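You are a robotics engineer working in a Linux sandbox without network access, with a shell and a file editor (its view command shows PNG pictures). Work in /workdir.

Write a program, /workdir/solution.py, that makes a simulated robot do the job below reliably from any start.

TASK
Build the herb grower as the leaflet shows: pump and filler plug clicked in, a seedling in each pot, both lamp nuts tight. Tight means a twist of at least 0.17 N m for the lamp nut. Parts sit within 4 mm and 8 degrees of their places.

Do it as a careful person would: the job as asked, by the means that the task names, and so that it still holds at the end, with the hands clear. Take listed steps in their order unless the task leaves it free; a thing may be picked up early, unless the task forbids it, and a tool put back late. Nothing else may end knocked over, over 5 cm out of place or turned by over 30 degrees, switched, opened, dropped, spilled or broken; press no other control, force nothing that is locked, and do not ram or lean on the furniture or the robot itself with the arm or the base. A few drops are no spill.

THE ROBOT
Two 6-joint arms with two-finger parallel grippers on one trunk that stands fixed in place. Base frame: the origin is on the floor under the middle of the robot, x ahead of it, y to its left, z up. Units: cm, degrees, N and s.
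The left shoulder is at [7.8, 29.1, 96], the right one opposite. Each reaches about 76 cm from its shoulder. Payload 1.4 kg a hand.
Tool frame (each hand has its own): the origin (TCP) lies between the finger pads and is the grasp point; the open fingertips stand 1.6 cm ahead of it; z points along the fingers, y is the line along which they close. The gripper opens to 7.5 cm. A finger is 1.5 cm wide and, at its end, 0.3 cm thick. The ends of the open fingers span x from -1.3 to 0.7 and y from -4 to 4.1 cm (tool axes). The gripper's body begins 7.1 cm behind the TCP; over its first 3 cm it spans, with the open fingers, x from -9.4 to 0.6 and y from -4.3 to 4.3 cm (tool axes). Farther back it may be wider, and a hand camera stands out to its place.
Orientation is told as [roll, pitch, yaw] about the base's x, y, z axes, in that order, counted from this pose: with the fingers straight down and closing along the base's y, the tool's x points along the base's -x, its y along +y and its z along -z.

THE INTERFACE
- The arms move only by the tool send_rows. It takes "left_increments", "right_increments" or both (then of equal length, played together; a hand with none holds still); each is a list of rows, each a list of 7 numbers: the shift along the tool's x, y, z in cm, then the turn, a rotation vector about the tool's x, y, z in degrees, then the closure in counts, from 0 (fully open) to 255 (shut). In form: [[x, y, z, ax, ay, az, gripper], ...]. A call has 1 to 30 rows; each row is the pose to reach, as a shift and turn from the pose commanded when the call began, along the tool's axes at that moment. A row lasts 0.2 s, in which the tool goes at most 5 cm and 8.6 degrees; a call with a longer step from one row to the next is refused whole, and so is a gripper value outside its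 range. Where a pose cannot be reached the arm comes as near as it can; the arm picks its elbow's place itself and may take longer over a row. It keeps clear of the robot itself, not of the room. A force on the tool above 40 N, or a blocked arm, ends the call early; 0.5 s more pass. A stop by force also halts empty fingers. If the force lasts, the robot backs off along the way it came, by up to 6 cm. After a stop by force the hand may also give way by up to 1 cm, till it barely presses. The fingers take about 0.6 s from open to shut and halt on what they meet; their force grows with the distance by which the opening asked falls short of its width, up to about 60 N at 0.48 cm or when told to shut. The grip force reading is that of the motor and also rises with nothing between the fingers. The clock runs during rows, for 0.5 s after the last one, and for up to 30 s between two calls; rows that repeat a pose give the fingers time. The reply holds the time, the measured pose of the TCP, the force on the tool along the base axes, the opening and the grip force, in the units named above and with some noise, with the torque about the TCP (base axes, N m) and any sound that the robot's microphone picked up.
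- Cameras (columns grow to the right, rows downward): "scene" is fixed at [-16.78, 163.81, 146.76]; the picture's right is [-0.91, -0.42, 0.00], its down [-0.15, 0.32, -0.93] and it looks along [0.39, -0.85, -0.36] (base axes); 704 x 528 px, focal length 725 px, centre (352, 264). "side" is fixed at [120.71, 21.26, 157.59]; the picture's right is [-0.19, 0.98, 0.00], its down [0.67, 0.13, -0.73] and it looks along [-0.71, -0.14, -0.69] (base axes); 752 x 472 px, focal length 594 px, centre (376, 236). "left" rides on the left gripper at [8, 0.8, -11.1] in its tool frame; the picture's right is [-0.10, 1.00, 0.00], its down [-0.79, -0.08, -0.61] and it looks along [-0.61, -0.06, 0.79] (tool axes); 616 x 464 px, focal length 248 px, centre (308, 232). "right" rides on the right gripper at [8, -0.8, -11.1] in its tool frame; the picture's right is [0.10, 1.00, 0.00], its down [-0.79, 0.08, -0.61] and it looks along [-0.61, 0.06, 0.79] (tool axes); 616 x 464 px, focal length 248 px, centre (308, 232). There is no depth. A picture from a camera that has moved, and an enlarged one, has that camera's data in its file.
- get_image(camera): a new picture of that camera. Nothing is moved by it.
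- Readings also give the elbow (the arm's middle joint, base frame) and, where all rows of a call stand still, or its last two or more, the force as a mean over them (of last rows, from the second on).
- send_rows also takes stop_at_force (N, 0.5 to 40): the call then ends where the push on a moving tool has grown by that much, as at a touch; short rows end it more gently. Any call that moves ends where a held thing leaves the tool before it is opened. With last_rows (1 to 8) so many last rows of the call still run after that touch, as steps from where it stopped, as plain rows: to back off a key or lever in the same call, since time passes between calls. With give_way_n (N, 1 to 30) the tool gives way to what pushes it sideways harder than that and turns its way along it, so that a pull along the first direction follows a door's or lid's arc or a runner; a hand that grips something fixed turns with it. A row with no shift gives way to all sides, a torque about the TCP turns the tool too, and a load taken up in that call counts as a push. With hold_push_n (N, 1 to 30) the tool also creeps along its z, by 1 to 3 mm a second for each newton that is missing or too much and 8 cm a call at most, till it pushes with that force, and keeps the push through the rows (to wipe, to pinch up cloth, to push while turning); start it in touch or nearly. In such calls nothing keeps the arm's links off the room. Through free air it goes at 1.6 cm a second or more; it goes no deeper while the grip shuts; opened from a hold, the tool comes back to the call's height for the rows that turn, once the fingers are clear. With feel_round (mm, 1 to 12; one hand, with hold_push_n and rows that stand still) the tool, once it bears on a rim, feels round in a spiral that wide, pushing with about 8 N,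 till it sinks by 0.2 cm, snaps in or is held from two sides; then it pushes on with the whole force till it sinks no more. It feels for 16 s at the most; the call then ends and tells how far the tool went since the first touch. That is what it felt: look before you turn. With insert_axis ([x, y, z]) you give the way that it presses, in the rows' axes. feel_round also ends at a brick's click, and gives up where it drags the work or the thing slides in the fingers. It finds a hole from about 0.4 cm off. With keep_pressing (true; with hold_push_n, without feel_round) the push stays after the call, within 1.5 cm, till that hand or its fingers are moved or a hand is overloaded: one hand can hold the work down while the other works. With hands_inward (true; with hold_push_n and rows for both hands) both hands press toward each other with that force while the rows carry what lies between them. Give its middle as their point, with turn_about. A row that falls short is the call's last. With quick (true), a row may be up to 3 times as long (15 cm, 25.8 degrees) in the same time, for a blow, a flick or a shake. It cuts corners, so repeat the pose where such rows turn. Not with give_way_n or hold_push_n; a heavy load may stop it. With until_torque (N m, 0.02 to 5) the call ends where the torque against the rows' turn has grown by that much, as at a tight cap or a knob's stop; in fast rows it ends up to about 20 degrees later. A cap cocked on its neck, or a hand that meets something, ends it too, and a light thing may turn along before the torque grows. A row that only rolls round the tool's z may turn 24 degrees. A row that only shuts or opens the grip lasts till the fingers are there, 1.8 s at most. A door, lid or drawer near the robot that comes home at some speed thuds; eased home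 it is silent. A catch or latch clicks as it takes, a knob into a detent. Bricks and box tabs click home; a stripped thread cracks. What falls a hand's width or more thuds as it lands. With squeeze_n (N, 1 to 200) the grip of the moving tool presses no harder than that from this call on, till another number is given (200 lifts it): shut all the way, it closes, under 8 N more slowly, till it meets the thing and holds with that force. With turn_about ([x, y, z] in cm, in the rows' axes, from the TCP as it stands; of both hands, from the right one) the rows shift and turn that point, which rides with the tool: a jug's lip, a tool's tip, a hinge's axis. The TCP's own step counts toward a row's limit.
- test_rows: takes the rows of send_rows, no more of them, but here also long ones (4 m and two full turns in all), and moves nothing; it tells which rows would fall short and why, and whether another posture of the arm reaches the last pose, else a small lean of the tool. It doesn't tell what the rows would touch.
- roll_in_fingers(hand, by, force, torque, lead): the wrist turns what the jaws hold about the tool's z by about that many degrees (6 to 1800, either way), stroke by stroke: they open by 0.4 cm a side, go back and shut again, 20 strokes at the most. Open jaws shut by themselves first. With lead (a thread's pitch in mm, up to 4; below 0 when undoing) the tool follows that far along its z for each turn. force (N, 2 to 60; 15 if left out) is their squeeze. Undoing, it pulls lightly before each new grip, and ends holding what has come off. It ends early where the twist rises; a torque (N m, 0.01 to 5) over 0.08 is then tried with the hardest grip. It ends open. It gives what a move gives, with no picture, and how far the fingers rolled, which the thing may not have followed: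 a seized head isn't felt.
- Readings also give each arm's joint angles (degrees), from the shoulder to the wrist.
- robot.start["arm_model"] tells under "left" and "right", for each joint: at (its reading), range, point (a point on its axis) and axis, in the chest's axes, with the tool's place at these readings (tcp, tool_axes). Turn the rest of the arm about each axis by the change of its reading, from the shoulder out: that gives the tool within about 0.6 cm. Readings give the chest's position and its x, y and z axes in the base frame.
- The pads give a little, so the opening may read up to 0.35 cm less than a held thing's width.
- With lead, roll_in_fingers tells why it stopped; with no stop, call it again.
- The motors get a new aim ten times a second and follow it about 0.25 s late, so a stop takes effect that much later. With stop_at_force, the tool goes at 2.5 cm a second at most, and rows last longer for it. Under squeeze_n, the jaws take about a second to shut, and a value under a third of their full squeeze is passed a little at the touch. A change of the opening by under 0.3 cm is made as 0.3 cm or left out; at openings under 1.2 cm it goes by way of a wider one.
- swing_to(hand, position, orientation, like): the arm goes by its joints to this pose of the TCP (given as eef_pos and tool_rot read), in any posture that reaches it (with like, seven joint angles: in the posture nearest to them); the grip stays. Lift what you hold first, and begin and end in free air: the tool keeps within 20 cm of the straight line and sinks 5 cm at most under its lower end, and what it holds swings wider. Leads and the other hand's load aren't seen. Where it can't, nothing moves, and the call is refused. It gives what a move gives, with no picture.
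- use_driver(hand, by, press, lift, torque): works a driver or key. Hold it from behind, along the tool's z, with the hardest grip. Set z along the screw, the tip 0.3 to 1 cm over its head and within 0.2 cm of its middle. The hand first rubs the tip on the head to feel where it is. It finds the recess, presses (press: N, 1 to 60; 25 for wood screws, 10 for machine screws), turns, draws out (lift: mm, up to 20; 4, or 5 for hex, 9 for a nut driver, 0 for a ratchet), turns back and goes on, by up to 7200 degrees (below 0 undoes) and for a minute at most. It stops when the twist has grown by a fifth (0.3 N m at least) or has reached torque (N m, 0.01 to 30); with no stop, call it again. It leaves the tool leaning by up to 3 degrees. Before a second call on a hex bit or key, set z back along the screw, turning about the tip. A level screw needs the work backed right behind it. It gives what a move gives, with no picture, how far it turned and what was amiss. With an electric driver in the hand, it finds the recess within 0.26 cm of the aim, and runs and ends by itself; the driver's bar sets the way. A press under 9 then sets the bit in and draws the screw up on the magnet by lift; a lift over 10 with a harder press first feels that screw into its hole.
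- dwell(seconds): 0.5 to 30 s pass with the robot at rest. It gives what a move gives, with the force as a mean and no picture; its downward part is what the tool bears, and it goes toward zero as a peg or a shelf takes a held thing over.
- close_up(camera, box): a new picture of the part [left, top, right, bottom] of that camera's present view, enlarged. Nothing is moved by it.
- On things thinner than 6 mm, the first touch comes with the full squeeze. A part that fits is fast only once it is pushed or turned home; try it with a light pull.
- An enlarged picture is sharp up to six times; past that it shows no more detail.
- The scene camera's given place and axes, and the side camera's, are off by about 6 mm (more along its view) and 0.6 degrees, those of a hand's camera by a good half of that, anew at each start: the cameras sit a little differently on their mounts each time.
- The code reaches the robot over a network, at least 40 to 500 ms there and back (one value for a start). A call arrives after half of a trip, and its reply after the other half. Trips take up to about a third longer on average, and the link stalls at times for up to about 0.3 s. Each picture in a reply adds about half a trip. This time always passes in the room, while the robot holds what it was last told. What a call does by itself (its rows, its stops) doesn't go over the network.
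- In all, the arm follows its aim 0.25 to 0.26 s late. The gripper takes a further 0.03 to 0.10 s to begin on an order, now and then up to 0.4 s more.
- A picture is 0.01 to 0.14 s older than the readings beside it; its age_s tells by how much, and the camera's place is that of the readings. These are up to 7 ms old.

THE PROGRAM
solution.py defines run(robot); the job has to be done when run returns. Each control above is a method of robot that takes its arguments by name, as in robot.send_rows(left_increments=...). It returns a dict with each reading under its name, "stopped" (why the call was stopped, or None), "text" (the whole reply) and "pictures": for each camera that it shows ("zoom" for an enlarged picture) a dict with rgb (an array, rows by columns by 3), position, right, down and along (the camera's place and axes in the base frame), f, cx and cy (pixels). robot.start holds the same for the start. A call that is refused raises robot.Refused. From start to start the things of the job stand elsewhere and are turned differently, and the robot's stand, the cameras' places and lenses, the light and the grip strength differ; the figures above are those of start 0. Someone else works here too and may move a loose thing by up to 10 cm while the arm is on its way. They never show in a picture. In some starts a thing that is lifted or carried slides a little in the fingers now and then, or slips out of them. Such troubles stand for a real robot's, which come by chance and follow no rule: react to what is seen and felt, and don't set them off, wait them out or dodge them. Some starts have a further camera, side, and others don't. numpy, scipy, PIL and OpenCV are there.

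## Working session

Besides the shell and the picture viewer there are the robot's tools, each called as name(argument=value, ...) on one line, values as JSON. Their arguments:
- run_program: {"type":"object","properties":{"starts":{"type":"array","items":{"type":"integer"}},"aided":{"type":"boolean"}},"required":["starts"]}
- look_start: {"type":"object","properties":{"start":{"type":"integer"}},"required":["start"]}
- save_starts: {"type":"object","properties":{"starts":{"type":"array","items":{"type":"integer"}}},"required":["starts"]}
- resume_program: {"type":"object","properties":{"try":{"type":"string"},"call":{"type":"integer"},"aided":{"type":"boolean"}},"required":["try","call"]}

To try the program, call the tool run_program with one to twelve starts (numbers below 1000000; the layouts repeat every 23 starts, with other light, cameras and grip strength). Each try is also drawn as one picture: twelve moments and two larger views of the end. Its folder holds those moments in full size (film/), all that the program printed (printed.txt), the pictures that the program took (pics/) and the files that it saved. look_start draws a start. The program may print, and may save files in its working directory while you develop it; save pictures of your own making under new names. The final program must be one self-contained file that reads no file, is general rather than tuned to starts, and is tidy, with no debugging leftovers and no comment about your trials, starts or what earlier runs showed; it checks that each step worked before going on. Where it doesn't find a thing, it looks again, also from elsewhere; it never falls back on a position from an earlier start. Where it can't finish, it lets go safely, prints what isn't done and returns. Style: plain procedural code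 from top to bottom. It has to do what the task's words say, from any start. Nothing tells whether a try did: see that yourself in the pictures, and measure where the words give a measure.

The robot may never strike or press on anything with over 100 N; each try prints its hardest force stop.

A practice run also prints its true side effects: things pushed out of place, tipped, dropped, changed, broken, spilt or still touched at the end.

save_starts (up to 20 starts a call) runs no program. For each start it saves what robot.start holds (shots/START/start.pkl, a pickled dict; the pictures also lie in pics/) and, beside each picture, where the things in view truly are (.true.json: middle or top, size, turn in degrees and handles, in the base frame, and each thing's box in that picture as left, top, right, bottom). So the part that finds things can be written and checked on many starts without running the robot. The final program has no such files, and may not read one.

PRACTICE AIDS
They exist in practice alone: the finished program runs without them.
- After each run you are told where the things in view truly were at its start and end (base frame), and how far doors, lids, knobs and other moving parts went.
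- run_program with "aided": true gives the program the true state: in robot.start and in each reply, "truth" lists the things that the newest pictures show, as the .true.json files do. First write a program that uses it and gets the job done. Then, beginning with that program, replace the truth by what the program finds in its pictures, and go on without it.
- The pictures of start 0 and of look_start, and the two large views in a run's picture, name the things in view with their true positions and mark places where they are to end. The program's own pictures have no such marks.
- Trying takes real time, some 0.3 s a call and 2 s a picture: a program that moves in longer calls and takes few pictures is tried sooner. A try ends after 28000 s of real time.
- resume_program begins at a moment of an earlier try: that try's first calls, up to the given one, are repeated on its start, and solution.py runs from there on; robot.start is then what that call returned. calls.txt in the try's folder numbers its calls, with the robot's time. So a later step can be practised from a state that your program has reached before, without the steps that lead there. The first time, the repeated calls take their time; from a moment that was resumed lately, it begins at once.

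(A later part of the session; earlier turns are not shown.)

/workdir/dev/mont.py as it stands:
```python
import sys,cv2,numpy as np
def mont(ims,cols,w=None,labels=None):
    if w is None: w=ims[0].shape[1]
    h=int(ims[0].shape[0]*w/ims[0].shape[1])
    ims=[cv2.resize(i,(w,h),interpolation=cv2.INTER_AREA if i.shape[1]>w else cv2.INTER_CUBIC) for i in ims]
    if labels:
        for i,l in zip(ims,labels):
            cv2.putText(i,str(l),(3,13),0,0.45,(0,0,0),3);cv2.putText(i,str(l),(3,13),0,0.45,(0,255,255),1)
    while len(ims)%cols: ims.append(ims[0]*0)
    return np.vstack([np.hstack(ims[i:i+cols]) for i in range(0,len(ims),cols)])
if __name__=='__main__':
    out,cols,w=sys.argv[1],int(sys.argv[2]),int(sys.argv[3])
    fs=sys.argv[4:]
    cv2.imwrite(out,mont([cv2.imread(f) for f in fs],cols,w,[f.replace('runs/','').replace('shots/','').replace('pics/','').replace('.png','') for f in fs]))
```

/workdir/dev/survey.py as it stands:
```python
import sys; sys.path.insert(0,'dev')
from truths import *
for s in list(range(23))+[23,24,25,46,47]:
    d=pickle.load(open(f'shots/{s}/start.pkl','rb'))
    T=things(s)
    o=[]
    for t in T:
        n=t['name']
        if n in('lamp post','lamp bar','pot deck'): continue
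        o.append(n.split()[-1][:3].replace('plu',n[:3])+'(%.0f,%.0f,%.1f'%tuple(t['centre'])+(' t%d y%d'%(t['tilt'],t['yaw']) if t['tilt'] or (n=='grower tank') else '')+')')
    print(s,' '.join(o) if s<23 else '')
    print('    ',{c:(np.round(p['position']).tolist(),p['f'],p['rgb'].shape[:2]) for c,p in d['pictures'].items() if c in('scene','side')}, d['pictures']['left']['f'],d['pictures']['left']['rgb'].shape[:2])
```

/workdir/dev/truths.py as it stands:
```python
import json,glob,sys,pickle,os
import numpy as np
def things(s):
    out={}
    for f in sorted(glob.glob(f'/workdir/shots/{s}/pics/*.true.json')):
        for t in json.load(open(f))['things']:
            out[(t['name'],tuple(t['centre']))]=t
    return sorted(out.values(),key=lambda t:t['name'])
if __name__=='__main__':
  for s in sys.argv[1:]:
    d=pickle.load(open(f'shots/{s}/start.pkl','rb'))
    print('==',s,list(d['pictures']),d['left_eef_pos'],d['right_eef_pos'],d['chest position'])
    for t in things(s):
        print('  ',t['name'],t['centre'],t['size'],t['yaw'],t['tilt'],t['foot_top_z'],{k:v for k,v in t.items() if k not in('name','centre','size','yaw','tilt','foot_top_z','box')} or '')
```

```bash
cd /workdir && cat src/calib.py src/survey.py src/ground.py
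```

```text
# ---------------------------------------------------------------- learning the arms' faults from pictures of the room

def landmarks(view):
    """Describe the distinct spots of a picture that aren't on the robot."""
    grey = cv2.cvtColor(view["rgb"], cv2.COLOR_RGB2GRAY)
    spots, marks = cv2.SIFT_create(2000, contrastThreshold=0.015).detectAndCompute(grey, (~view["hidden"]).astype(np.uint8))
    if len(spots) < 2:
        return np.zeros((2, 2)), np.zeros((2, 128), np.float32)
    flat = (np.array([spot.pt for spot in spots]) - 0.25 - view["centre"]) / view["f"]
    return flat, np.sqrt(marks / marks.sum(1, keepdims=True))


def tracks(views, spots, slack):
    """Spots that several views share: each sighting's view, the spot's number and its place in the picture plane."""
    first = np.cumsum([0] + [len(flat) for flat, _ in spots])
    rays = [unit(np.c_[flat, np.ones(len(flat))]) @ view["eye"]["T"][:3, :3].T for view, (flat, _) in zip(views, spots)]
    links = []
    for i, j in itertools.combinations(range(len(views)), 2):
        likeness = spots[i][1] @ spots[j][1].T
        a, b = np.arange(len(likeness)), likeness.argmax(1)
        best = likeness[a, b]
        keep = best >= likeness.max(0)[b]
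        likeness[a, b] = 0
        keep &= 1 - best < 0.65 * (1 - likeness.max(1))
        base = views[j]["eye"]["T"][:3, 3] - views[i]["eye"]["T"][:3, 3]
        keep &= np.abs((unit(np.cross(base, rays[i])) * rays[j][b]).sum(1)) < slack
        a, b = a[keep], b[keep]
        if slack > 0.02:
            agree = cv2.findEssentialMat(spots[i][0][a], spots[j][0][b], np.eye(3), cv2.RANSAC, 0.99, 0.004, 100)[1] \
                if len(a) >= 14 else None
            if agree is None or agree.sum() < 13:
                continue
            a, b = a[agree.ravel() > 0], b[agree.ravel() > 0]
        links.append(np.c_[a + first[i], b + first[j]])
    links = np.vstack(links).T
    graph = sparse.coo_matrix((np.ones(links.shape[1]), tuple(links)), shape=(first[-1], first[-1]))
    seen = np.repeat(np.arange(len(views)), np.diff(first)), connected_components(graph, directed=False)[1]
    return sift_tracks((*seen, np.vstack([flat for flat, _ in spots])), np.ones(first[-1], bool))


def sift_tracks(sightings, keep):
    where, which, flat = sightings
    pairs = np.unique(np.c_[which, where][keep], axis=0)
    keep = keep & (np.bincount(pairs[:, 0], minlength=which.max() + 1)[which] >= 3)
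    return where[keep], np.unique(which[keep], return_inverse=True)[1], flat[keep]


def sum_by(which, values):
    total = np.zeros((which.max() + 1, *values.shape[1:]))
    np.add.at(total, which, values)
    return total


def cross_rays(cameras, sightings):
    """The points where the sight lines of each spot meet, and by what angle each line misses."""
    where, which, flat = sightings
    origins = cameras[where, :3, 3]
    rays = unit(np.einsum("nij,nj->ni", cameras[where, :3, :3], np.c_[flat, np.ones(len(flat))]))
    misses = np.ones(len(rays))
    for _ in range(4):
        M = (np.eye(3) - rays[:, :, None] * rays[:, None]) / (misses[:, None, None] + 0.01)
        points = np.linalg.solve(sum_by(which, M) + 1e-9 * np.eye(3), sum_by(which, M @ origins[..., None]))[..., 0]
        misses = np.linalg.norm(unit(points[which] - origins) - rays, axis=1)
    return points, misses


def place_cameras(views, jitter):
    """Set the views' cameras by the arms' faults. Gives them, and how they move with the faults and the jitter."""
    size = len(USUAL_FAULTS)
    effects = np.zeros((len(views), 6, 2 * size + jitter.size))
    for i, view in enumerate(views):
        hand, first = view["camera"], size * HANDS.index(view["camera"])
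        errors, changes = joint_errors(hand, view["q"], view["way"])
        T, places, axes = chain(hand, view["q"] + errors + jitter[i])
        C = view["eye"]["T"] = T @ inv(chain(hand, view["q"])[0]) @ view["read"] @ seat_of(hand)
        turns = np.c_[np.radians(np.cross(axes, C[:3, 3] - places)), axes].T
        effects[i, :, first:first + size] = turns @ changes
        effects[i, :, first:first + size][:, SEAT] = np.kron(np.eye(2), C[:3, :3])
        effects[i, :, 2 * size + 6 * i:2 * size + 6 * i + 6] = turns
    return np.array([view["eye"]["T"] for view in views]), effects.reshape(6 * len(views), -1)


def adjust(views, sightings, jitter, widths):
    """Bundle adjustment of the arms' faults. Gives the spots whose place came out surely."""
    where, which, flat = sightings
    surprise = np.diag(1 / FAULT_DOUBT)
    surprise[TRIM, ZEROS] = -TRIM_PER_ZERO / FAULT_DOUBT[TRIM, None]
    firmness = block_diag(surprise.T @ surprise, surprise.T @ surprise, np.eye(jitter.size) / 0.08 ** 2)
    points = None
    for width in np.array(widths) / views[0]["f"]:
        cameras, effects = place_cameras(views, jitter)
        if points is None or width > 0.005:
            points = cross_rays(cameras, sightings)[0]
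        R, offset = cameras[where, :3, :3], points[which] - cameras[where, :3, 3]
        local = np.einsum("nji,nj->ni", R, offset)
        depth = np.maximum(local[:, 2:], 3)
        misses = flat - local[:, :2] / depth
        trust = (local[:, 2] > 3) / (1 + (misses ** 2).sum(1) / width ** 2)
        weight = (trust / (0.6 * width))[:, None]
        pull = (R[:, :, :2].transpose(0, 2, 1) - (local[:, :2] / depth)[..., None] * R[:, None, :, 2]) * (weight / depth)[..., None]
        swing = -np.concatenate([pull, np.radians(np.cross(offset[:, None], pull))], axis=2)
        rows = np.arange(len(flat) + 1)
        by_point = sparse.bsr_matrix((pull, which, rows)).tocsr()
        by_camera = sparse.bsr_matrix((swing, where, rows), shape=(2 * len(flat), 6 * len(views))).tocsr()
        spread = np.linalg.inv(sum_by(which, pull.transpose(0, 2, 1) @ pull) + 1e-6 * np.eye(3))
        loose = sparse.bsr_matrix((spread, np.arange(len(points)), np.arange(len(points) + 1))).tocsr()
        shared, wanted = by_camera.T @ by_point, (misses * weight).ravel()
        H = effects.T @ (by_camera.T @ by_camera - shared @ loose @ shared.T).toarray() @ effects
        g = effects.T @ (by_camera.T @ wanted - shared @ (loose @ (by_point.T @ wanted)))
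        unusual = np.concatenate([ARMS[hand]["faults"] - USUAL_FAULTS for hand in HANDS] + [jitter.ravel()])
        change = np.linalg.solve(H + firmness, g - firmness @ unusual)
        for hand, step in zip(HANDS, change[:-jitter.size].reshape(2, -1)):
            ARMS[hand]["faults"] += step
        jitter += change[-jitter.size:].reshape(-1, 6)
        points += (loose @ (by_point.T @ wanted - shared.T @ (effects @ change))).reshape(-1, 3)
    return points[(np.trace(spread, axis1=1, axis2=2) < 0.5 ** 2) & (np.bincount(which, trust > 0.4) >= 3)]


def calibrate(views):
    """Learn the arms' faults. Gives points on the surfaces around."""
    spots = [landmarks(view) for view in views]
    jitter = np.zeros((len(views), 6))
    for slack, widths in ((0.25, (30, 20, 20, 10, 10, 5, 5, 3, 2, 1, 1)), (0.008, (2, 1, 0.7, 0.7, 0.7))):
        sightings = tracks(views, spots, slack)
        misses = cross_rays(place_cameras(views, jitter)[0], sightings)[1]
        points = adjust(views, sift_tracks(sightings, misses < 1.5 * slack), jitter, widths)
        print('   sightings',len(misses),np.bincount(sightings[0]).min(),'median miss px',round(np.median(misses)*247,2),'jit',jitter.std(0),len(points))  # DEV
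    return points


# ---------------------------------------------------------------- a first look round

# Poses of the left hand, high above any table: x, y, z, heading, tilt and lean. The right hand mirrors them.
SURVEY = ((46, 11, 93, 15, 60, -30), (37, 12, 93, 35, 20, -35), (40, 11, 95, 35, -10, -15), (51, 30, 93, 95, 15, -5),
          (45, 37, 94, 90, 60, -5), (30, 60, 95, 60, 45, 0), (20, 54, 95, 70, 0, 10), (23, 59, 102, 15, -5, 25),
          (27, 66, 107, -35, 0, 35), (35, 64, 94, -15, 30, -5), (39, 58, 92, -35, 60, 25), (32, 40, 92, -45, 50, -10),
          (52, 22, 93, -70, 65, 40), (54, 21, 109, -95, -15, 40), (48, 26, 98, -5, 25, 0))


def survey():
    """Views of the table and the room from many poses of both hands."""
    views = []
    for x, y, z, heading, tilt, lean in SURVEY:
        goals = {hand: joints_for(hand, pose([x, y * s, z], tool_turn(heading * s, tilt, lean * s))) for hand, s in SIDE.items()}
        send({hand: commands_for(hand, by_joints(hand, ARMS[hand]["true"], q) + [q]) for hand, q in goals.items()})
        views += [take(hand) for hand in HANDS]
    return views


# ---------------------------------------------------------------- the table

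WOOD_RGB, MAT_RGB = np.array([193.0, 161.0, 108.0]), np.array([145.0, 133.0, 101.0])
CELL = 0.3
MAP_CORNER, MAP_SIZE = np.array([-15.0, -96.0]), (370, 640)
MAP = np.stack(np.indices(MAP_SIZE), axis=2) * CELL + MAP_CORNER


def from_above(view, image, z):
    """A picture laid onto the map of the level plane at a height."""
    lens = np.array([[view["f"], 0, view["centre"][0]], [0, view["f"], view["centre"][1]], [0, 0, 1]])
    H = lens @ inv(view["eye"]["T"])[:3] @ np.array([[0, CELL, MAP_CORNER[0]], [CELL, 0, MAP_CORNER[1]], [0, 0, z], [0, 0, 1]])
    return cv2.warpPerspective(image, H, MAP_SIZE[::-1], flags=cv2.INTER_LINEAR | cv2.WARP_INVERSE_MAP)


def sharpness(view, z):
    """How well a view would show each cell of the map, from 0 to 1."""
    C = view["eye"]["T"]
    depth = (MAP - C[:2, 3]) @ C[:2, 2] + (z - C[2, 3]) * C[2, 2]
    return np.float32((depth > 5) / np.maximum(7 * depth / view["f"], 1) ** 2)


def relief(views, heights):
    """For each cell of the map: the height at which the views agree best about the grain there, and how well."""
    grains, weights = [], []
    for view in views:
        weights.append(from_above(view, np.float32(~view["hidden"]), np.mean(heights)) * sharpness(view, np.mean(heights)))
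        grey = np.log(view["rgb"].mean(2, dtype=np.float32) + 8)
        grain = cv2.GaussianBlur(grey, (0, 0), 0.9) - cv2.GaussianBlur(grey, (0, 0), 3)
        grains.append(grain / np.sqrt(cv2.GaussianBlur(grain ** 2, (0, 0), 3) + 1e-5) * ~view["hidden"])
    best, level = np.zeros(MAP_SIZE, np.float32), np.zeros(MAP_SIZE)
    for z in heights:
        laid = [from_above(view, grain, z) * weight for view, grain, weight in zip(views, grains, weights)]
        agreement = cv2.blur(sum(laid) ** 2 - sum(one ** 2 for one in laid), (9, 9))
        level[agreement > best] = z
        best = np.maximum(best, agreement)
    return level, best / (cv2.blur(sum(weights) ** 2 - sum(weight ** 2 for weight in weights), (9, 9)) + 2)


def main_plane(points, thickness, suits):
    """The plane that most points lie in, among those whose upward normal suits: a point, that normal and the points."""
    chance = np.random.default_rng(0)
    best = np.zeros(len(points), bool)
    for a, b, c in points[chance.integers(len(points), size=(3000, 3))]:
        normal = unit(np.cross(b - a, c - a))
        if normal @ normal > 0.5 and suits(normal * np.sign(normal[2])):
            best = max(best, np.abs((points - a) @ normal) < thickness, key=np.count_nonzero)
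    for _ in range(4):
        middle = points[best].mean(0)
        normal = np.linalg.svd(points[best] - middle, full_matrices=False)[2][2]
        best = np.abs((points - middle) @ normal) < thickness
    return middle, normal * np.sign(normal[2]), points[best]


def crowded(points, radius, count):
    return points[KDTree(points).query_ball_point(points, radius, return_length=True) > count]


def find_table(views, points):
    """Find the table top by its grain."""
    near = points[(np.linalg.norm(points[:, :2], axis=1) < 100) & (points[:, 2] > 50), 2]
    lowest = min(z for z in near if np.mean(np.abs(near - z) < 1.5) > 0.05)
    level, agreement = relief(views, lowest + np.arange(-4.5, 3.5, 0.2))
    grained = np.dstack([MAP, level])[::3, ::3][agreement[::3, ::3] > 0.3]
    middle, _, top = main_plane(grained, 0.2, lambda normal: normal[2] > 0.999)
    JOB.update(table=middle[2], wood=crowded(top, 6, 30))
    rim = cv2.boxPoints(cv2.minAreaRect(np.float32(JOB["wood"][:, :2])))
    table = dict(kind="table", shape=shape(solid([(x, y, middle[2] - d) for x, y in rim for d in (0, 3)], WOOD)), T=pose())
    JOB["on table"] = off_by([table], middle[2]) < 4
    return table


def find_board(points, table):
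    """The board that holds the leaflet: the largest steep face over the table, with what stands behind it."""
    over = clearances(points * [1, 1, 0] + JOB["table"] * UP, [table]) < 1
    middle, normal, face = main_plane(points[over & (points[:, 2] > JOB["table"] + 3)], 0.3, lambda normal: normal[2] < 0.8)
    along = unit(np.cross(UP, normal))
    rising = np.cross(normal, along) / np.cross(normal, along)[2]
    ends = (face - middle) @ along
    corners = np.array([middle + end * along + (z - middle[2]) * rising
                        for end in (ends.min() - 2.5, ends.max() + 2.5) for z in (JOB["table"], face[:, 2].max() + 4)])
    JOB["square"] = np.array([along, np.cross(UP, along), UP]).T
    return dict(kind="board", shape=shape(solid(np.vstack([corners, corners - 15 * normal * [1, 1, 0]]), WHITE)), T=pose())


def find_slab(views, kind, half_x, half_y, low, high, warmer, allowed):
    """A slab that lies square to the board, found by being warmer or cooler in colour than what is round it."""
    total, weights = np.zeros(MAP_SIZE, np.float32), 1e-3
    for view in views:
        rgb = from_above(view, view["balanced"], high)
        weight = from_above(view, np.float32(~view["hidden"]), high) * sharpness(view, high) ** 2
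        total += np.clip(np.log((rgb[..., 0] + 12) / (rgb[..., 1] + 12)), 0.06, 0.25) * weight
        weights += weight
    size = int((half_x + half_y) / CELL) + 5
    cells = (np.stack(np.indices((2 * size + 1,) * 2), axis=2) - size) * CELL @ JOB["square"][:2, :2]
    outside = (np.abs(cells) - [half_x, half_y]).max(2)
    inner, outer = (outside > -0.8) & (outside < 0), (outside > 0) & (outside < 0.8)
    score = cv2.filter2D(total / weights, -1, warmer * (inner / inner.sum() - outer / outer.sum())) * allowed
    x, y = MAP.reshape(-1, 2)[score.argmax()]
    return dict(kind=kind, shape=shape(solid(block(half_x, half_y, low, high), WOOD)), T=pose([x, y, 0], JOB["square"]))


def off_by(bodies, z, most=5.0):
    """For each cell of the map at a height, the distance to some bodies."""
    return clearances(np.dstack([MAP, np.full(MAP_SIZE, z)]).reshape(-1, 3), bodies, most).reshape(MAP_SIZE)


def find_fittings(views):
    """The mat, and on it the seedlings' rack and the two sticks that the posts lie on."""
    top = JOB["mat"] = JOB["table"] + 0.9
    found = [find_slab(views, "mat", 42, 16, top - 3, top, -1, JOB["on table"])]
    inside = ndimage.binary_erosion(off_by(found, top - 0.5) < 0, iterations=10)
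    learn_gains(views, np.c_[MAP[inside], np.full(inside.sum(), top)][::7], MAT_RGB, 50)
    found.append(find_slab(views, "rack", 11.2, 2.3, top - 1, top + 1.5, 1, inside))
    for _ in range(2):
        found.append(find_slab(views, "stick", 5.6, 0.45, top - 1, top + 0.8, 1, inside & (off_by(found[1:], top) > 2.5)))
    return found


def learn_gains(views, points, colour, percentile):
    """Set each camera's gains so that a surface has its known colour."""
    for camera in {view["camera"] for view in views}:
        seen = [colour[None]]
        for view in (view for view in views if view["camera"] == camera):
            pixels, depth = project(view, points)
            u, v = pixels[in_picture(view, pixels, depth)].astype(int).T
            rgb = view["rgb"][v, u]
            seen.append(rgb[~view["hidden"][v, u] & (rgb[:, 0] > 1.1 * rgb[:, 2] + 8)])
        JOB["lenses"][camera]["gain"] = colour / np.percentile(np.vstack(seen), percentile, axis=0)
        print('   gain',camera,JOB["lenses"][camera]["gain"])  # DEV
    for view in views:
        balance(view)
```

View /workdir/start0/pics/000_side.png

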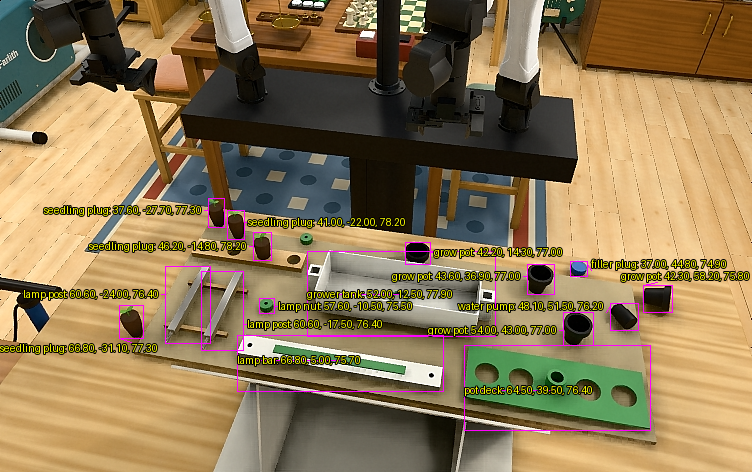

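```bash
cd /workdir && cat dev/t17.py dev/t19.py dev/lib.py | head -170; cat runs/020_start0/log.txt | tail -60
```

```text
# offline: plan whole job on truth layouts
from lib import *
useall()
def truth_scene(s,rng):
    st=pickle.load(open(f'shots/{s}/start.pkl','rb'))
    class R: start=st
    begin(R); things={}
    for f in glob.glob(f'shots/{s}/pics/*.true.json'):
        for t in json.load(open(f))['things']: things[t['name'],tuple(t['centre'])]=t
    tk=[t for t in things.values() if t['name']=='grower tank'][0]; F=pose(tk['centre'][:2]+[0],turn([0,0,tk['yaw']]))
    JOB.update(table=74,mat=74.9,square=F[:3,:3])
    def slab(k,hx,hy,lo,hi,x,y): JOB['scene'].append(dict(kind=k,shape=shape(solid(block(hx,hy,lo,hi),WOOD)),T=F@pose([x,y,0])))
    slab('table',60,31,71,74,0,12); slab('mat',42,16,72,74.9,0,3); slab('rack',11.2,2.3,74,76.4,29.4,-6.4); slab('stick',5.6,.45,74,75.7,30.6,2.6); slab('stick',5.6,.45,74,75.7,30.6,12.2)
    JOB['scene'].append(dict(kind='board',shape=shape(solid([(x,20+h*.577+d,74+h) for x in(-23,23) for h in (0,30) for d in (0,13)],WHITE)),T=F))
    for t in things.values():
        k=NAMES.get(t['name'])
        if not k: continue
        yaw=t['yaw'] if k in('tank','deck','bar') else t['yaw']+90 if k=='post' else rng.uniform(0,360)
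        tilt=t['tilt'] if t['tilt']>50 else 0
        loc=apply(inv(F),t['centre']); floor=74.9 if abs(loc[0])<42.8 and abs(loc[1]-3)<16.8 else 74
        JOB['scene'].append(resting(k,*t['centre'][:2],75.7 if k=='post' else floor,tilt,yaw))
if __name__=='__main__':
  import io,contextlib
  for s in sys.argv[2:]:
    truth_scene(s,np.random.default_rng(int(s))); tank=of_kind('tank')[0]['T']; out=[]
    for kind,x,z in [('pump',0,.4),('deck',0,5.3),('plug',0,7.77)]+[('pot',x,3.15) for x in POT_HOLES[::-1]]+[('seedling',x,3.45) for x in POT_HOLES]+[('post',x,2.4) for x in SOCKETS]+[('bar',0,17.35)]+[('nut',x,18.63) for x in SOCKETS]:
        L=sorted([b for b in of_kind(kind) if not b.get('done')],key=lambda b:apply(inv(tank),middle_of(b))[1])
        if not L: continue
        b=L[0]; seat=tank@pose([x,0,z]); t=time.time(); f=io.StringIO()
        with contextlib.redirect_stdout(f):
            p=plan_moves(b,seat,[])
            if not p or p[3]>32: p=plan_moves(b,seat,free_rests(b))
        if sys.argv[1]=='v': print(f.getvalue(),end='')
        out.append('%s %s(%.0fs)'%(kind[:4],'NONE' if not p else '%s%.0f'%(p[0][0],p[3]),time.time()-t)); b.update(T=seat,done=True)
    print(s,*out,flush=True)
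from lib import *
useall()
exec(open('dev/t17.py').read().split("if __name__")[0].split('useall()')[1])
for s in sys.argv[1:]:
  truth_scene(s,np.random.default_rng(int(s))); tank=of_kind('tank')[0]['T']
  for kind,x,z in [('pump',0,.4),('deck',0,5.3),('plug',0,7.77)]+[('pot',x,3.15) for x in POT_HOLES[::-1]]+[('seedling',x,3.45) for x in POT_HOLES]+[('post',x,2) for x in SOCKETS]:
    L=[b for b in of_kind(kind) if not b.get('done')]
    if L: L[0].update(T=tank@pose([x,0,z]),done=True)
  b=of_kind('bar')[0]; T=b['T']; print('start',s,T[:3,3],tank[:3,3])
  for h in HANDS:
    w=world_with(h,b,T)
    for x in (-15,-12,-8,-4,0,4,8,12,15):
      o=[]
      for hd in (0,10,15,20,25,30,35):
        c=[]
        for sg in (1,-1):
          for tilt in range(-70,71,5):
           for lean in (0,):
            R=tool_turn(hd*sg,tilt,lean); g=pose([x,0,0.2-(TIP@R[2]).min()],R)@pose([0,0,-PAD])
            for S in spins_of('bar'):
                st=strain(joints_for(h,T@S@g)) if S[0,0]>0 else strain(joints_for(h,T@pose([2*x,0,0])@S@g))
                if np.isfinite(st): c.append((min(99,crowding(h,T@S@g if S[0,0]>0 else T@pose([2*x,0,0])@S@g,3,7,w)),st,tilt))
        if c: c=min(c,key=lambda c:c[0]+c[1]); o.append('%d: %.0f/%.0f t%d |'%(hd,*c))
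      if o: print(h,apply(T,[x,0,0])[:2],*o)
import sys,json,glob,pickle,os
sys.path.insert(0,'/workdir/src'); sys.path.insert(0,'/workdir/dev')
from kin import *
from mont import mont
np.set_printoptions(precision=2,suppress=True,linewidth=200)
def load(run):
    run=glob.glob(f'/workdir/runs/{run:03d}_*')[0] if isinstance(run,int) else run
    L=pickle.load(open(run+'/log.pkl','rb'))
    fs=[f for f in sorted(glob.glob(run+'/pics/*.png')) if not os.path.basename(f).startswith('000')]
    P=[l for l in L if l['pics']]
    assert len(fs)==len(P),(len(fs),len(P))
    out=[]
    for f,l in zip(fs,P):
        p=dict(list(l['pics'].values())[0]); p['file']=f; p['cam']=l['kw']['camera']; p['read']=l['read']; p['truth']=l['truth']; p['n']=l['n'];p['cmd']=l['cmd']
        p['C']=pose(p['position'],Rotation.from_matrix(np.array([p['right'],p['down'],p['along']]).T).as_matrix())
        out.append(p)
    return L,out
def proj(p,X,C=None):
    c=apply(inv(p['C'] if C is None else C),X)
    return np.stack([p['f']*c[...,0]/c[...,2]+p['cx']-0.5,p['f']*c[...,1]/c[...,2]+p['cy']-0.5],-1)
def rectify(p,T,ur,vr,s=20,C=None,gamma=1,grid=1,im=None):
    u,v=np.meshgrid(np.arange(ur[0],ur[1],1/s),np.arange(vr[0],vr[1],1/s))
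    uv=proj(p,apply(T,np.stack([u,v,u*0],-1)),C).astype(np.float32)
    if im is None: im=cv2.imread(p['file'])
    o=cv2.remap(im,uv[...,0],uv[...,1],cv2.INTER_CUBIC)
    o=(255*(o/255.)**gamma).astype(np.uint8)
    g=o.copy()
    if grid:
      for a in np.arange(np.ceil(ur[0]/grid)*grid,ur[1],grid):
        x=int(round((a-ur[0])*s)); cv2.line(g,(x,0),(x,9999),(0,0,255) if abs(a)<1e-6 else (255,255,0),1); cv2.putText(o,'%g'%a,(x+1,10),0,0.33,(0,0,255),1)
      for a in np.arange(np.ceil(vr[0]/grid)*grid,vr[1],grid):
        y=int(round((a-vr[0])*s)); cv2.line(g,(0,y),(9999,y),(0,0,255) if abs(a)<1e-6 else (255,255,0),1); cv2.putText(o,'%g'%a,(1,y-1),0,0.33,(0,0,255),1)
    return cv2.addWeighted(o,0.72,g,0.28,0)
def use(*fs):
    import __main__
    for f in fs: exec(compile(open('/workdir/'+f).read(),f,'exec'),__main__.__dict__)
def toview(p,eye=None):
    return dict(lab=cv2.cvtColor(cv2.GaussianBlur(cv2.imread(p['file']),(0,0),0.7),cv2.COLOR_BGR2Lab),f=p['f'],centre=np.array([p['cx'],p['cy']])-0.5,eye=eye or dict(T=p['C'].copy(),doubt=(1,1)),arms=[],p=p)
def draw(view,lines,s=1,project=None):
    import __main__
    im=cv2.resize(cv2.cvtColor(view['lab'],cv2.COLOR_Lab2BGR),None,fx=s,fy=s,interpolation=cv2.INTER_CUBIC)
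    for l in lines:
        if l['view'] is view:
            px=(__main__.project(view,apply(l['body']['T'],l['local']))[0]+0.5)*s-0.5
            for q,g in zip(px,l.get('good',np.ones(len(px)))): cv2.circle(im,(int(q[0]*16),int(q[1]*16)),10,(255,255,0) if g else (0,0,255),-1,cv2.LINE_AA,4)
    return im
import time
SRC=['kin','geo','hand','parts','arms','see','fit','calib','survey','ground','find','plan','skills','job']
def useall(): use(*[f'src/{f}.py' for f in SRC if os.path.exists(f'/workdir/src/{f}.py')])
class Done(Exception): pass
class Replay:
    class Refused(Exception): pass
    def __init__(s,run):
        s.run=run; s.start,s.log=pickle.load(open(run+'/log.pkl','rb')); s.i=0; s.k=0
        s.fs=[f for f in sorted(glob.glob(run+'/pics/*.png')) if not os.path.basename(f).startswith('000_')]
    def __getattr__(s,name):
        def f(**kw):
            if s.i>=len(s.log): raise Done('end of log')
            n,k,r=s.log[s.i]; s.i+=1
            if n!=name or k.get('camera')!=kw.get('camera'): raise Done(f'diverged at {s.i}: {n} vs {name}')
            r=dict(r,pictures={c:dict(p) for c,p in r['pictures'].items()})
            for p in r['pictures'].values(): p['rgb']=cv2.imread(s.fs[s.k])[...,::-1].copy(); s.k+=1
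            return r
        return f
def loadcal(s):
    import __main__ as m
    V,F,X,J,A,truth=pickle.load(open(f'/workdir/tmp/cal{s}.pkl','rb')); m.JOB.clear(); m.JOB.update(J); m.ARMS.update(A)
    B=m.robot_bodies('left')+m.robot_bodies('right')
    for v in V+F: v['arms']=[dict(b,T=T) for b,T in zip(B,v['arms'])]
    return V,F,X,truth

def overlay(view,bodies,scene=None,s=1):
    import __main__ as m
    im=cv2.resize(view['rgb'][...,::-1].copy(),None,fx=s,fy=s,interpolation=cv2.INTER_CUBIC)
    for b in bodies:
        l=m.outline(b,view,scene or bodies)
        if l:
            for q in (l['pixels']+0.5)*s-0.5: cv2.circle(im,(int(q[0]*16),int(q[1]*16)),10,(255,255,0),-1,cv2.LINE_AA,4)
    return im
NAMES={'grower tank':'tank','pot deck':'deck','grow pot':'pot','seedling plug':'seedling','lamp post':'post','lamp bar':'bar','water pump':'pump','filler plug':'plug','lamp nut':'nut'}
def tcentre(b):
    return apply(b['T'],[0,0,3.35] if b['kind']=='seedling' else b['shape']['middle'])
def compare(scene,truth):
    tank=[b for b in scene if b['kind']=='tank'][0]; tt=[t for t in truth if t['name']=='grower tank'][0]
    off=np.array(tt['centre'])-tcentre(tank); pairs=[]
    for t in truth:
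        c=[b for b in scene if b['kind']==NAMES.get(t['name'])]
        b=min(c,key=lambda b:np.linalg.norm(tcentre(b)+off-t['centre'])) if c else None
        if b is None or np.linalg.norm(tcentre(b)+off-t['centre'])>3: print('  MISSING',t['name'],t['centre'],t['tilt']); continue
        tilt=angle(b['T'][:3,2],UP)
        if abs(tilt-t['tilt'])>12: print('  TILT',t['name'],t['centre'],t['tilt'],round(tilt))
        pairs.append((b,t))
    return pairs
[375 617s]    home [-0.14  0.03 -0.13 -0.13  0.04 -0.21] [ 1.9 -0.3 -0.5]
[377 619s]    fingers 2.82 0.1 [-0.44  0.04  0.67]
[379 621s]   refit post n340 m0.79 err [ 0.1   0.32 -0.04] tilt 90.8/90 |
   plan post 20.3 41 
      l 0 [40.83 18.65 75.68] tilt 90 th 55 c3.0 [ 17.  59.  82.  60. -30.  55.] 
      l 1 [52.04 27.74 77.3 ] tilt 0 th 55 c5.3 [ -4.  13. 129. -17.   3.   2.]
[381 628s]   refit post n322 m0.95 err [-0.06  0.03 -0.06] tilt 90.2/90 |
[382 630s]    home [-0.11 -0.1  -0.25 -0.33  0.27  0.24] [0.4 0.3 0.8]
[383 631s]    home [-0.12 -0.14 -0.22 -0.08  0.32  0.08] [-2.5 -1.8  0.3]
[384 632s]    home [-0.1  -0.05 -0.07 -0.03  0.14  0.23] [ 1.9  0.2 -0.2]
[385 632s]    home [-0.05 -0.08  0.01 -0.01  0.22  0.13] [-0.1 -0.8  1. ]
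[386 634s]    fingers 1.32 60.6 [ 0.6   0.36 -0.02]
[387 634s]    fingers 1.32 59.5 [ 0.14  0.61 -0.15]
[389 642s] kept over post
[391 642s]   refit post n333 m0.85 err [-0.   -0.01 -0.32] tilt 0.4/0 | tank n70 m0.86 err [ 0.06 -0.03  0.01] tilt 0.0/0 | post n32 m0.88 err [ 0.17  0.04 -0.05] tilt 0.9/0 |
[391 642s]   grasp changed [0.31 0.03 0.13] [ 0.5  -0.34  0.1 ] eye (0.07308894176211983, 0.061282356136406035)
[394 645s]   refit post n358 m0.77 err [-0.03  0.13 -0.11] tilt 1.9/1 | tank n152 m0.76 err [ 0.16  0.04 -0.  ] tilt 0.0/0 | post n117 m0.81 err [ 0.2   0.11 -0.04] tilt 1.0/0 |
[394 645s]   grasp changed [ 0.01 -0.01 -0.23] [ 0.33 -2.22 -0.11] eye (0.07177181301982381, 0.07486436837331172)
[395 648s]  peck 0 [0. 0.] landed [ 0.03 -0.05 -0.93] miss [-0.04  0.07  0.13 -0.06 -0.06 -0.  ] [ 1.7 -0.6 -1.2] err [-0.09  0.08 -0.11] tilt 0.1/3
[396 650s] down [-0.02  0.08 -0.09  0.01  0.2  -0.01] [-4.5  0.6  2.1]
[397 652s] down [-0.45  0.05 -1.83 -0.08  2.31  0.07] [-6.3  0.2  9.1]
[398 654s]  pressed 10 [ 0.07  0.02  0.01 -0.16 -0.06  0.08] [-5.   1.   4.3]
[398 654s] seat [15.12 -0.86  2.26]
[399 655s]    fingers 2.13 0.0 [0.11 0.26 0.57]
[402 657s]   refit post n422 m0.93 err [ 0.25  0.09 -0.14] tilt 0.4/0 |
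[402 657s] seat [15.14 -0.12  2.29]
[402 657s] kept post
[402 657s] swing 16.62 right [66.13 -9.56 77.63] [62.43 -9.23 77.63] [  0.   0. -10.] [18.62 70.63 46.63 22.75  0.89  1.06]
[405 670s]    home [-0.06 -0.14 -0.51 -0.16  0.37 -0.09] [ 2.6  1.1 -0.2]
[406 671s]    home [ 0.05 -0.11  0.03  0.03 -0.02 -0.17] [-0.8 -0.9  0.9]
[407 674s] pulled [ 0.65  0.22  1.23  0.68 -1.86 -0.17] [-2.6 -0.9  1.2]
[409 676s]   refit bar n397 m0.98 err [-0.11  0.14 -0.01] tilt 0.3/0 |
[409 676s] kept swung
[409 676s] swing 39.15 right [66.05 -9.4  77.63] [63.09 -9.21 77.63] [ 0.  0. -8.] [18.8  70.57 46.76 22.68  0.77  0.92]
[411 684s]    home [-0.11 -0.09 -0.5   0.11  0.25  0.35] [1.2 1.4 0.4]
[412 685s]    home [ 0.01  0.03 -0.04 -0.1  -0.13  0.09] [1.2 0.8 0.5]
[413 687s] pulled [ 1.21  0.36  1.25  1.3  -3.34 -0.22] [-5.  -1.3  1.8]
[415 689s]   refit bar n419 m0.98 err [ 0.    0.06 -0.01] tilt 0.3/0 |
[415 689s] kept swung
[415 689s] swing 39.13 right [65.95 -9.48 77.62] [62.98 -9.29 77.62] [ 0.  0. -8.] [18.76 70.09 47.74 22.18  0.8   0.95]
[417 695s]    home [-0.13 -0.06 -0.6  -0.22  0.25  0.09] [ 0.8 -0.5 -0.3]
[418 696s]    home [-0.11 -0.1  -0.33 -0.25  0.34 -0.  ] [-0.6 -0.2  0.4]
[419 696s]    home [ 0.13 -0.02  0.37  0.04 -0.4   0.05] [-2.9 -1.6  0.9]
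[420 697s]    home [ 0.05  0.01  0.21  0.19 -0.18 -0.08] [ 0.4  1.3 -0.1]
[421 700s] pulled [ 1.22  0.25  1.16  1.   -2.91 -0.25] [2.5 1.  0. ]
[423 702s]   refit bar n410 m0.98 err [ 0.19  0.3  -0.01] tilt 0.3/0 |
[423 702s] kept swung
[423 702s] swing 39.13 right [65.88 -9.23 77.63] [62.91 -9.05 77.63] [ 0.  0. -8.] [19.01 70.13 47.63 22.24  0.63  0.75]
[425 708s]    home [-0.14 -0.06 -0.55  0.04  0.43  0.04] [2.1 0.5 0.2]
[426 709s]    home [ 0.08 -0.1   0.01  0.13 -0.05 -0.02] [-7.1 -1.3  1.5]
[427 712s] pulled [ 0.84  0.24  0.77  0.89 -2.   -0.04] [ 3.2  0.  -0.5]
[429 714s]   refit bar n404 m0.99 err [-0.06  0.2  -0.02] tilt 0.3/0 |
[429 714s] kept swung
[429 714s] swing 39.07 right [65.45 -9.33 77.62] [62.48 -9.14 77.62] [ 0.  0. -8.] [19.06 68.55 50.84 20.62  0.6   0.72]
[430 718s] resync (0.7771116843686597, 0.811060461805419)
[431 719s]    home [ 0.13  0.01  0.09  0.08 -0.16  0.12] [-0.1  0.2  0.2]
[432 722s] pulled [ 1.13  0.56  1.06  1.1  -2.98 -0.19] [-3.7 -2.2  1.2]
[434 724s]   refit bar n390 m0.99 err [-0.01  0.15 -0.02] tilt 0.3/0 |
[434 724s] kept swung
[434 724s] kept bar held
```

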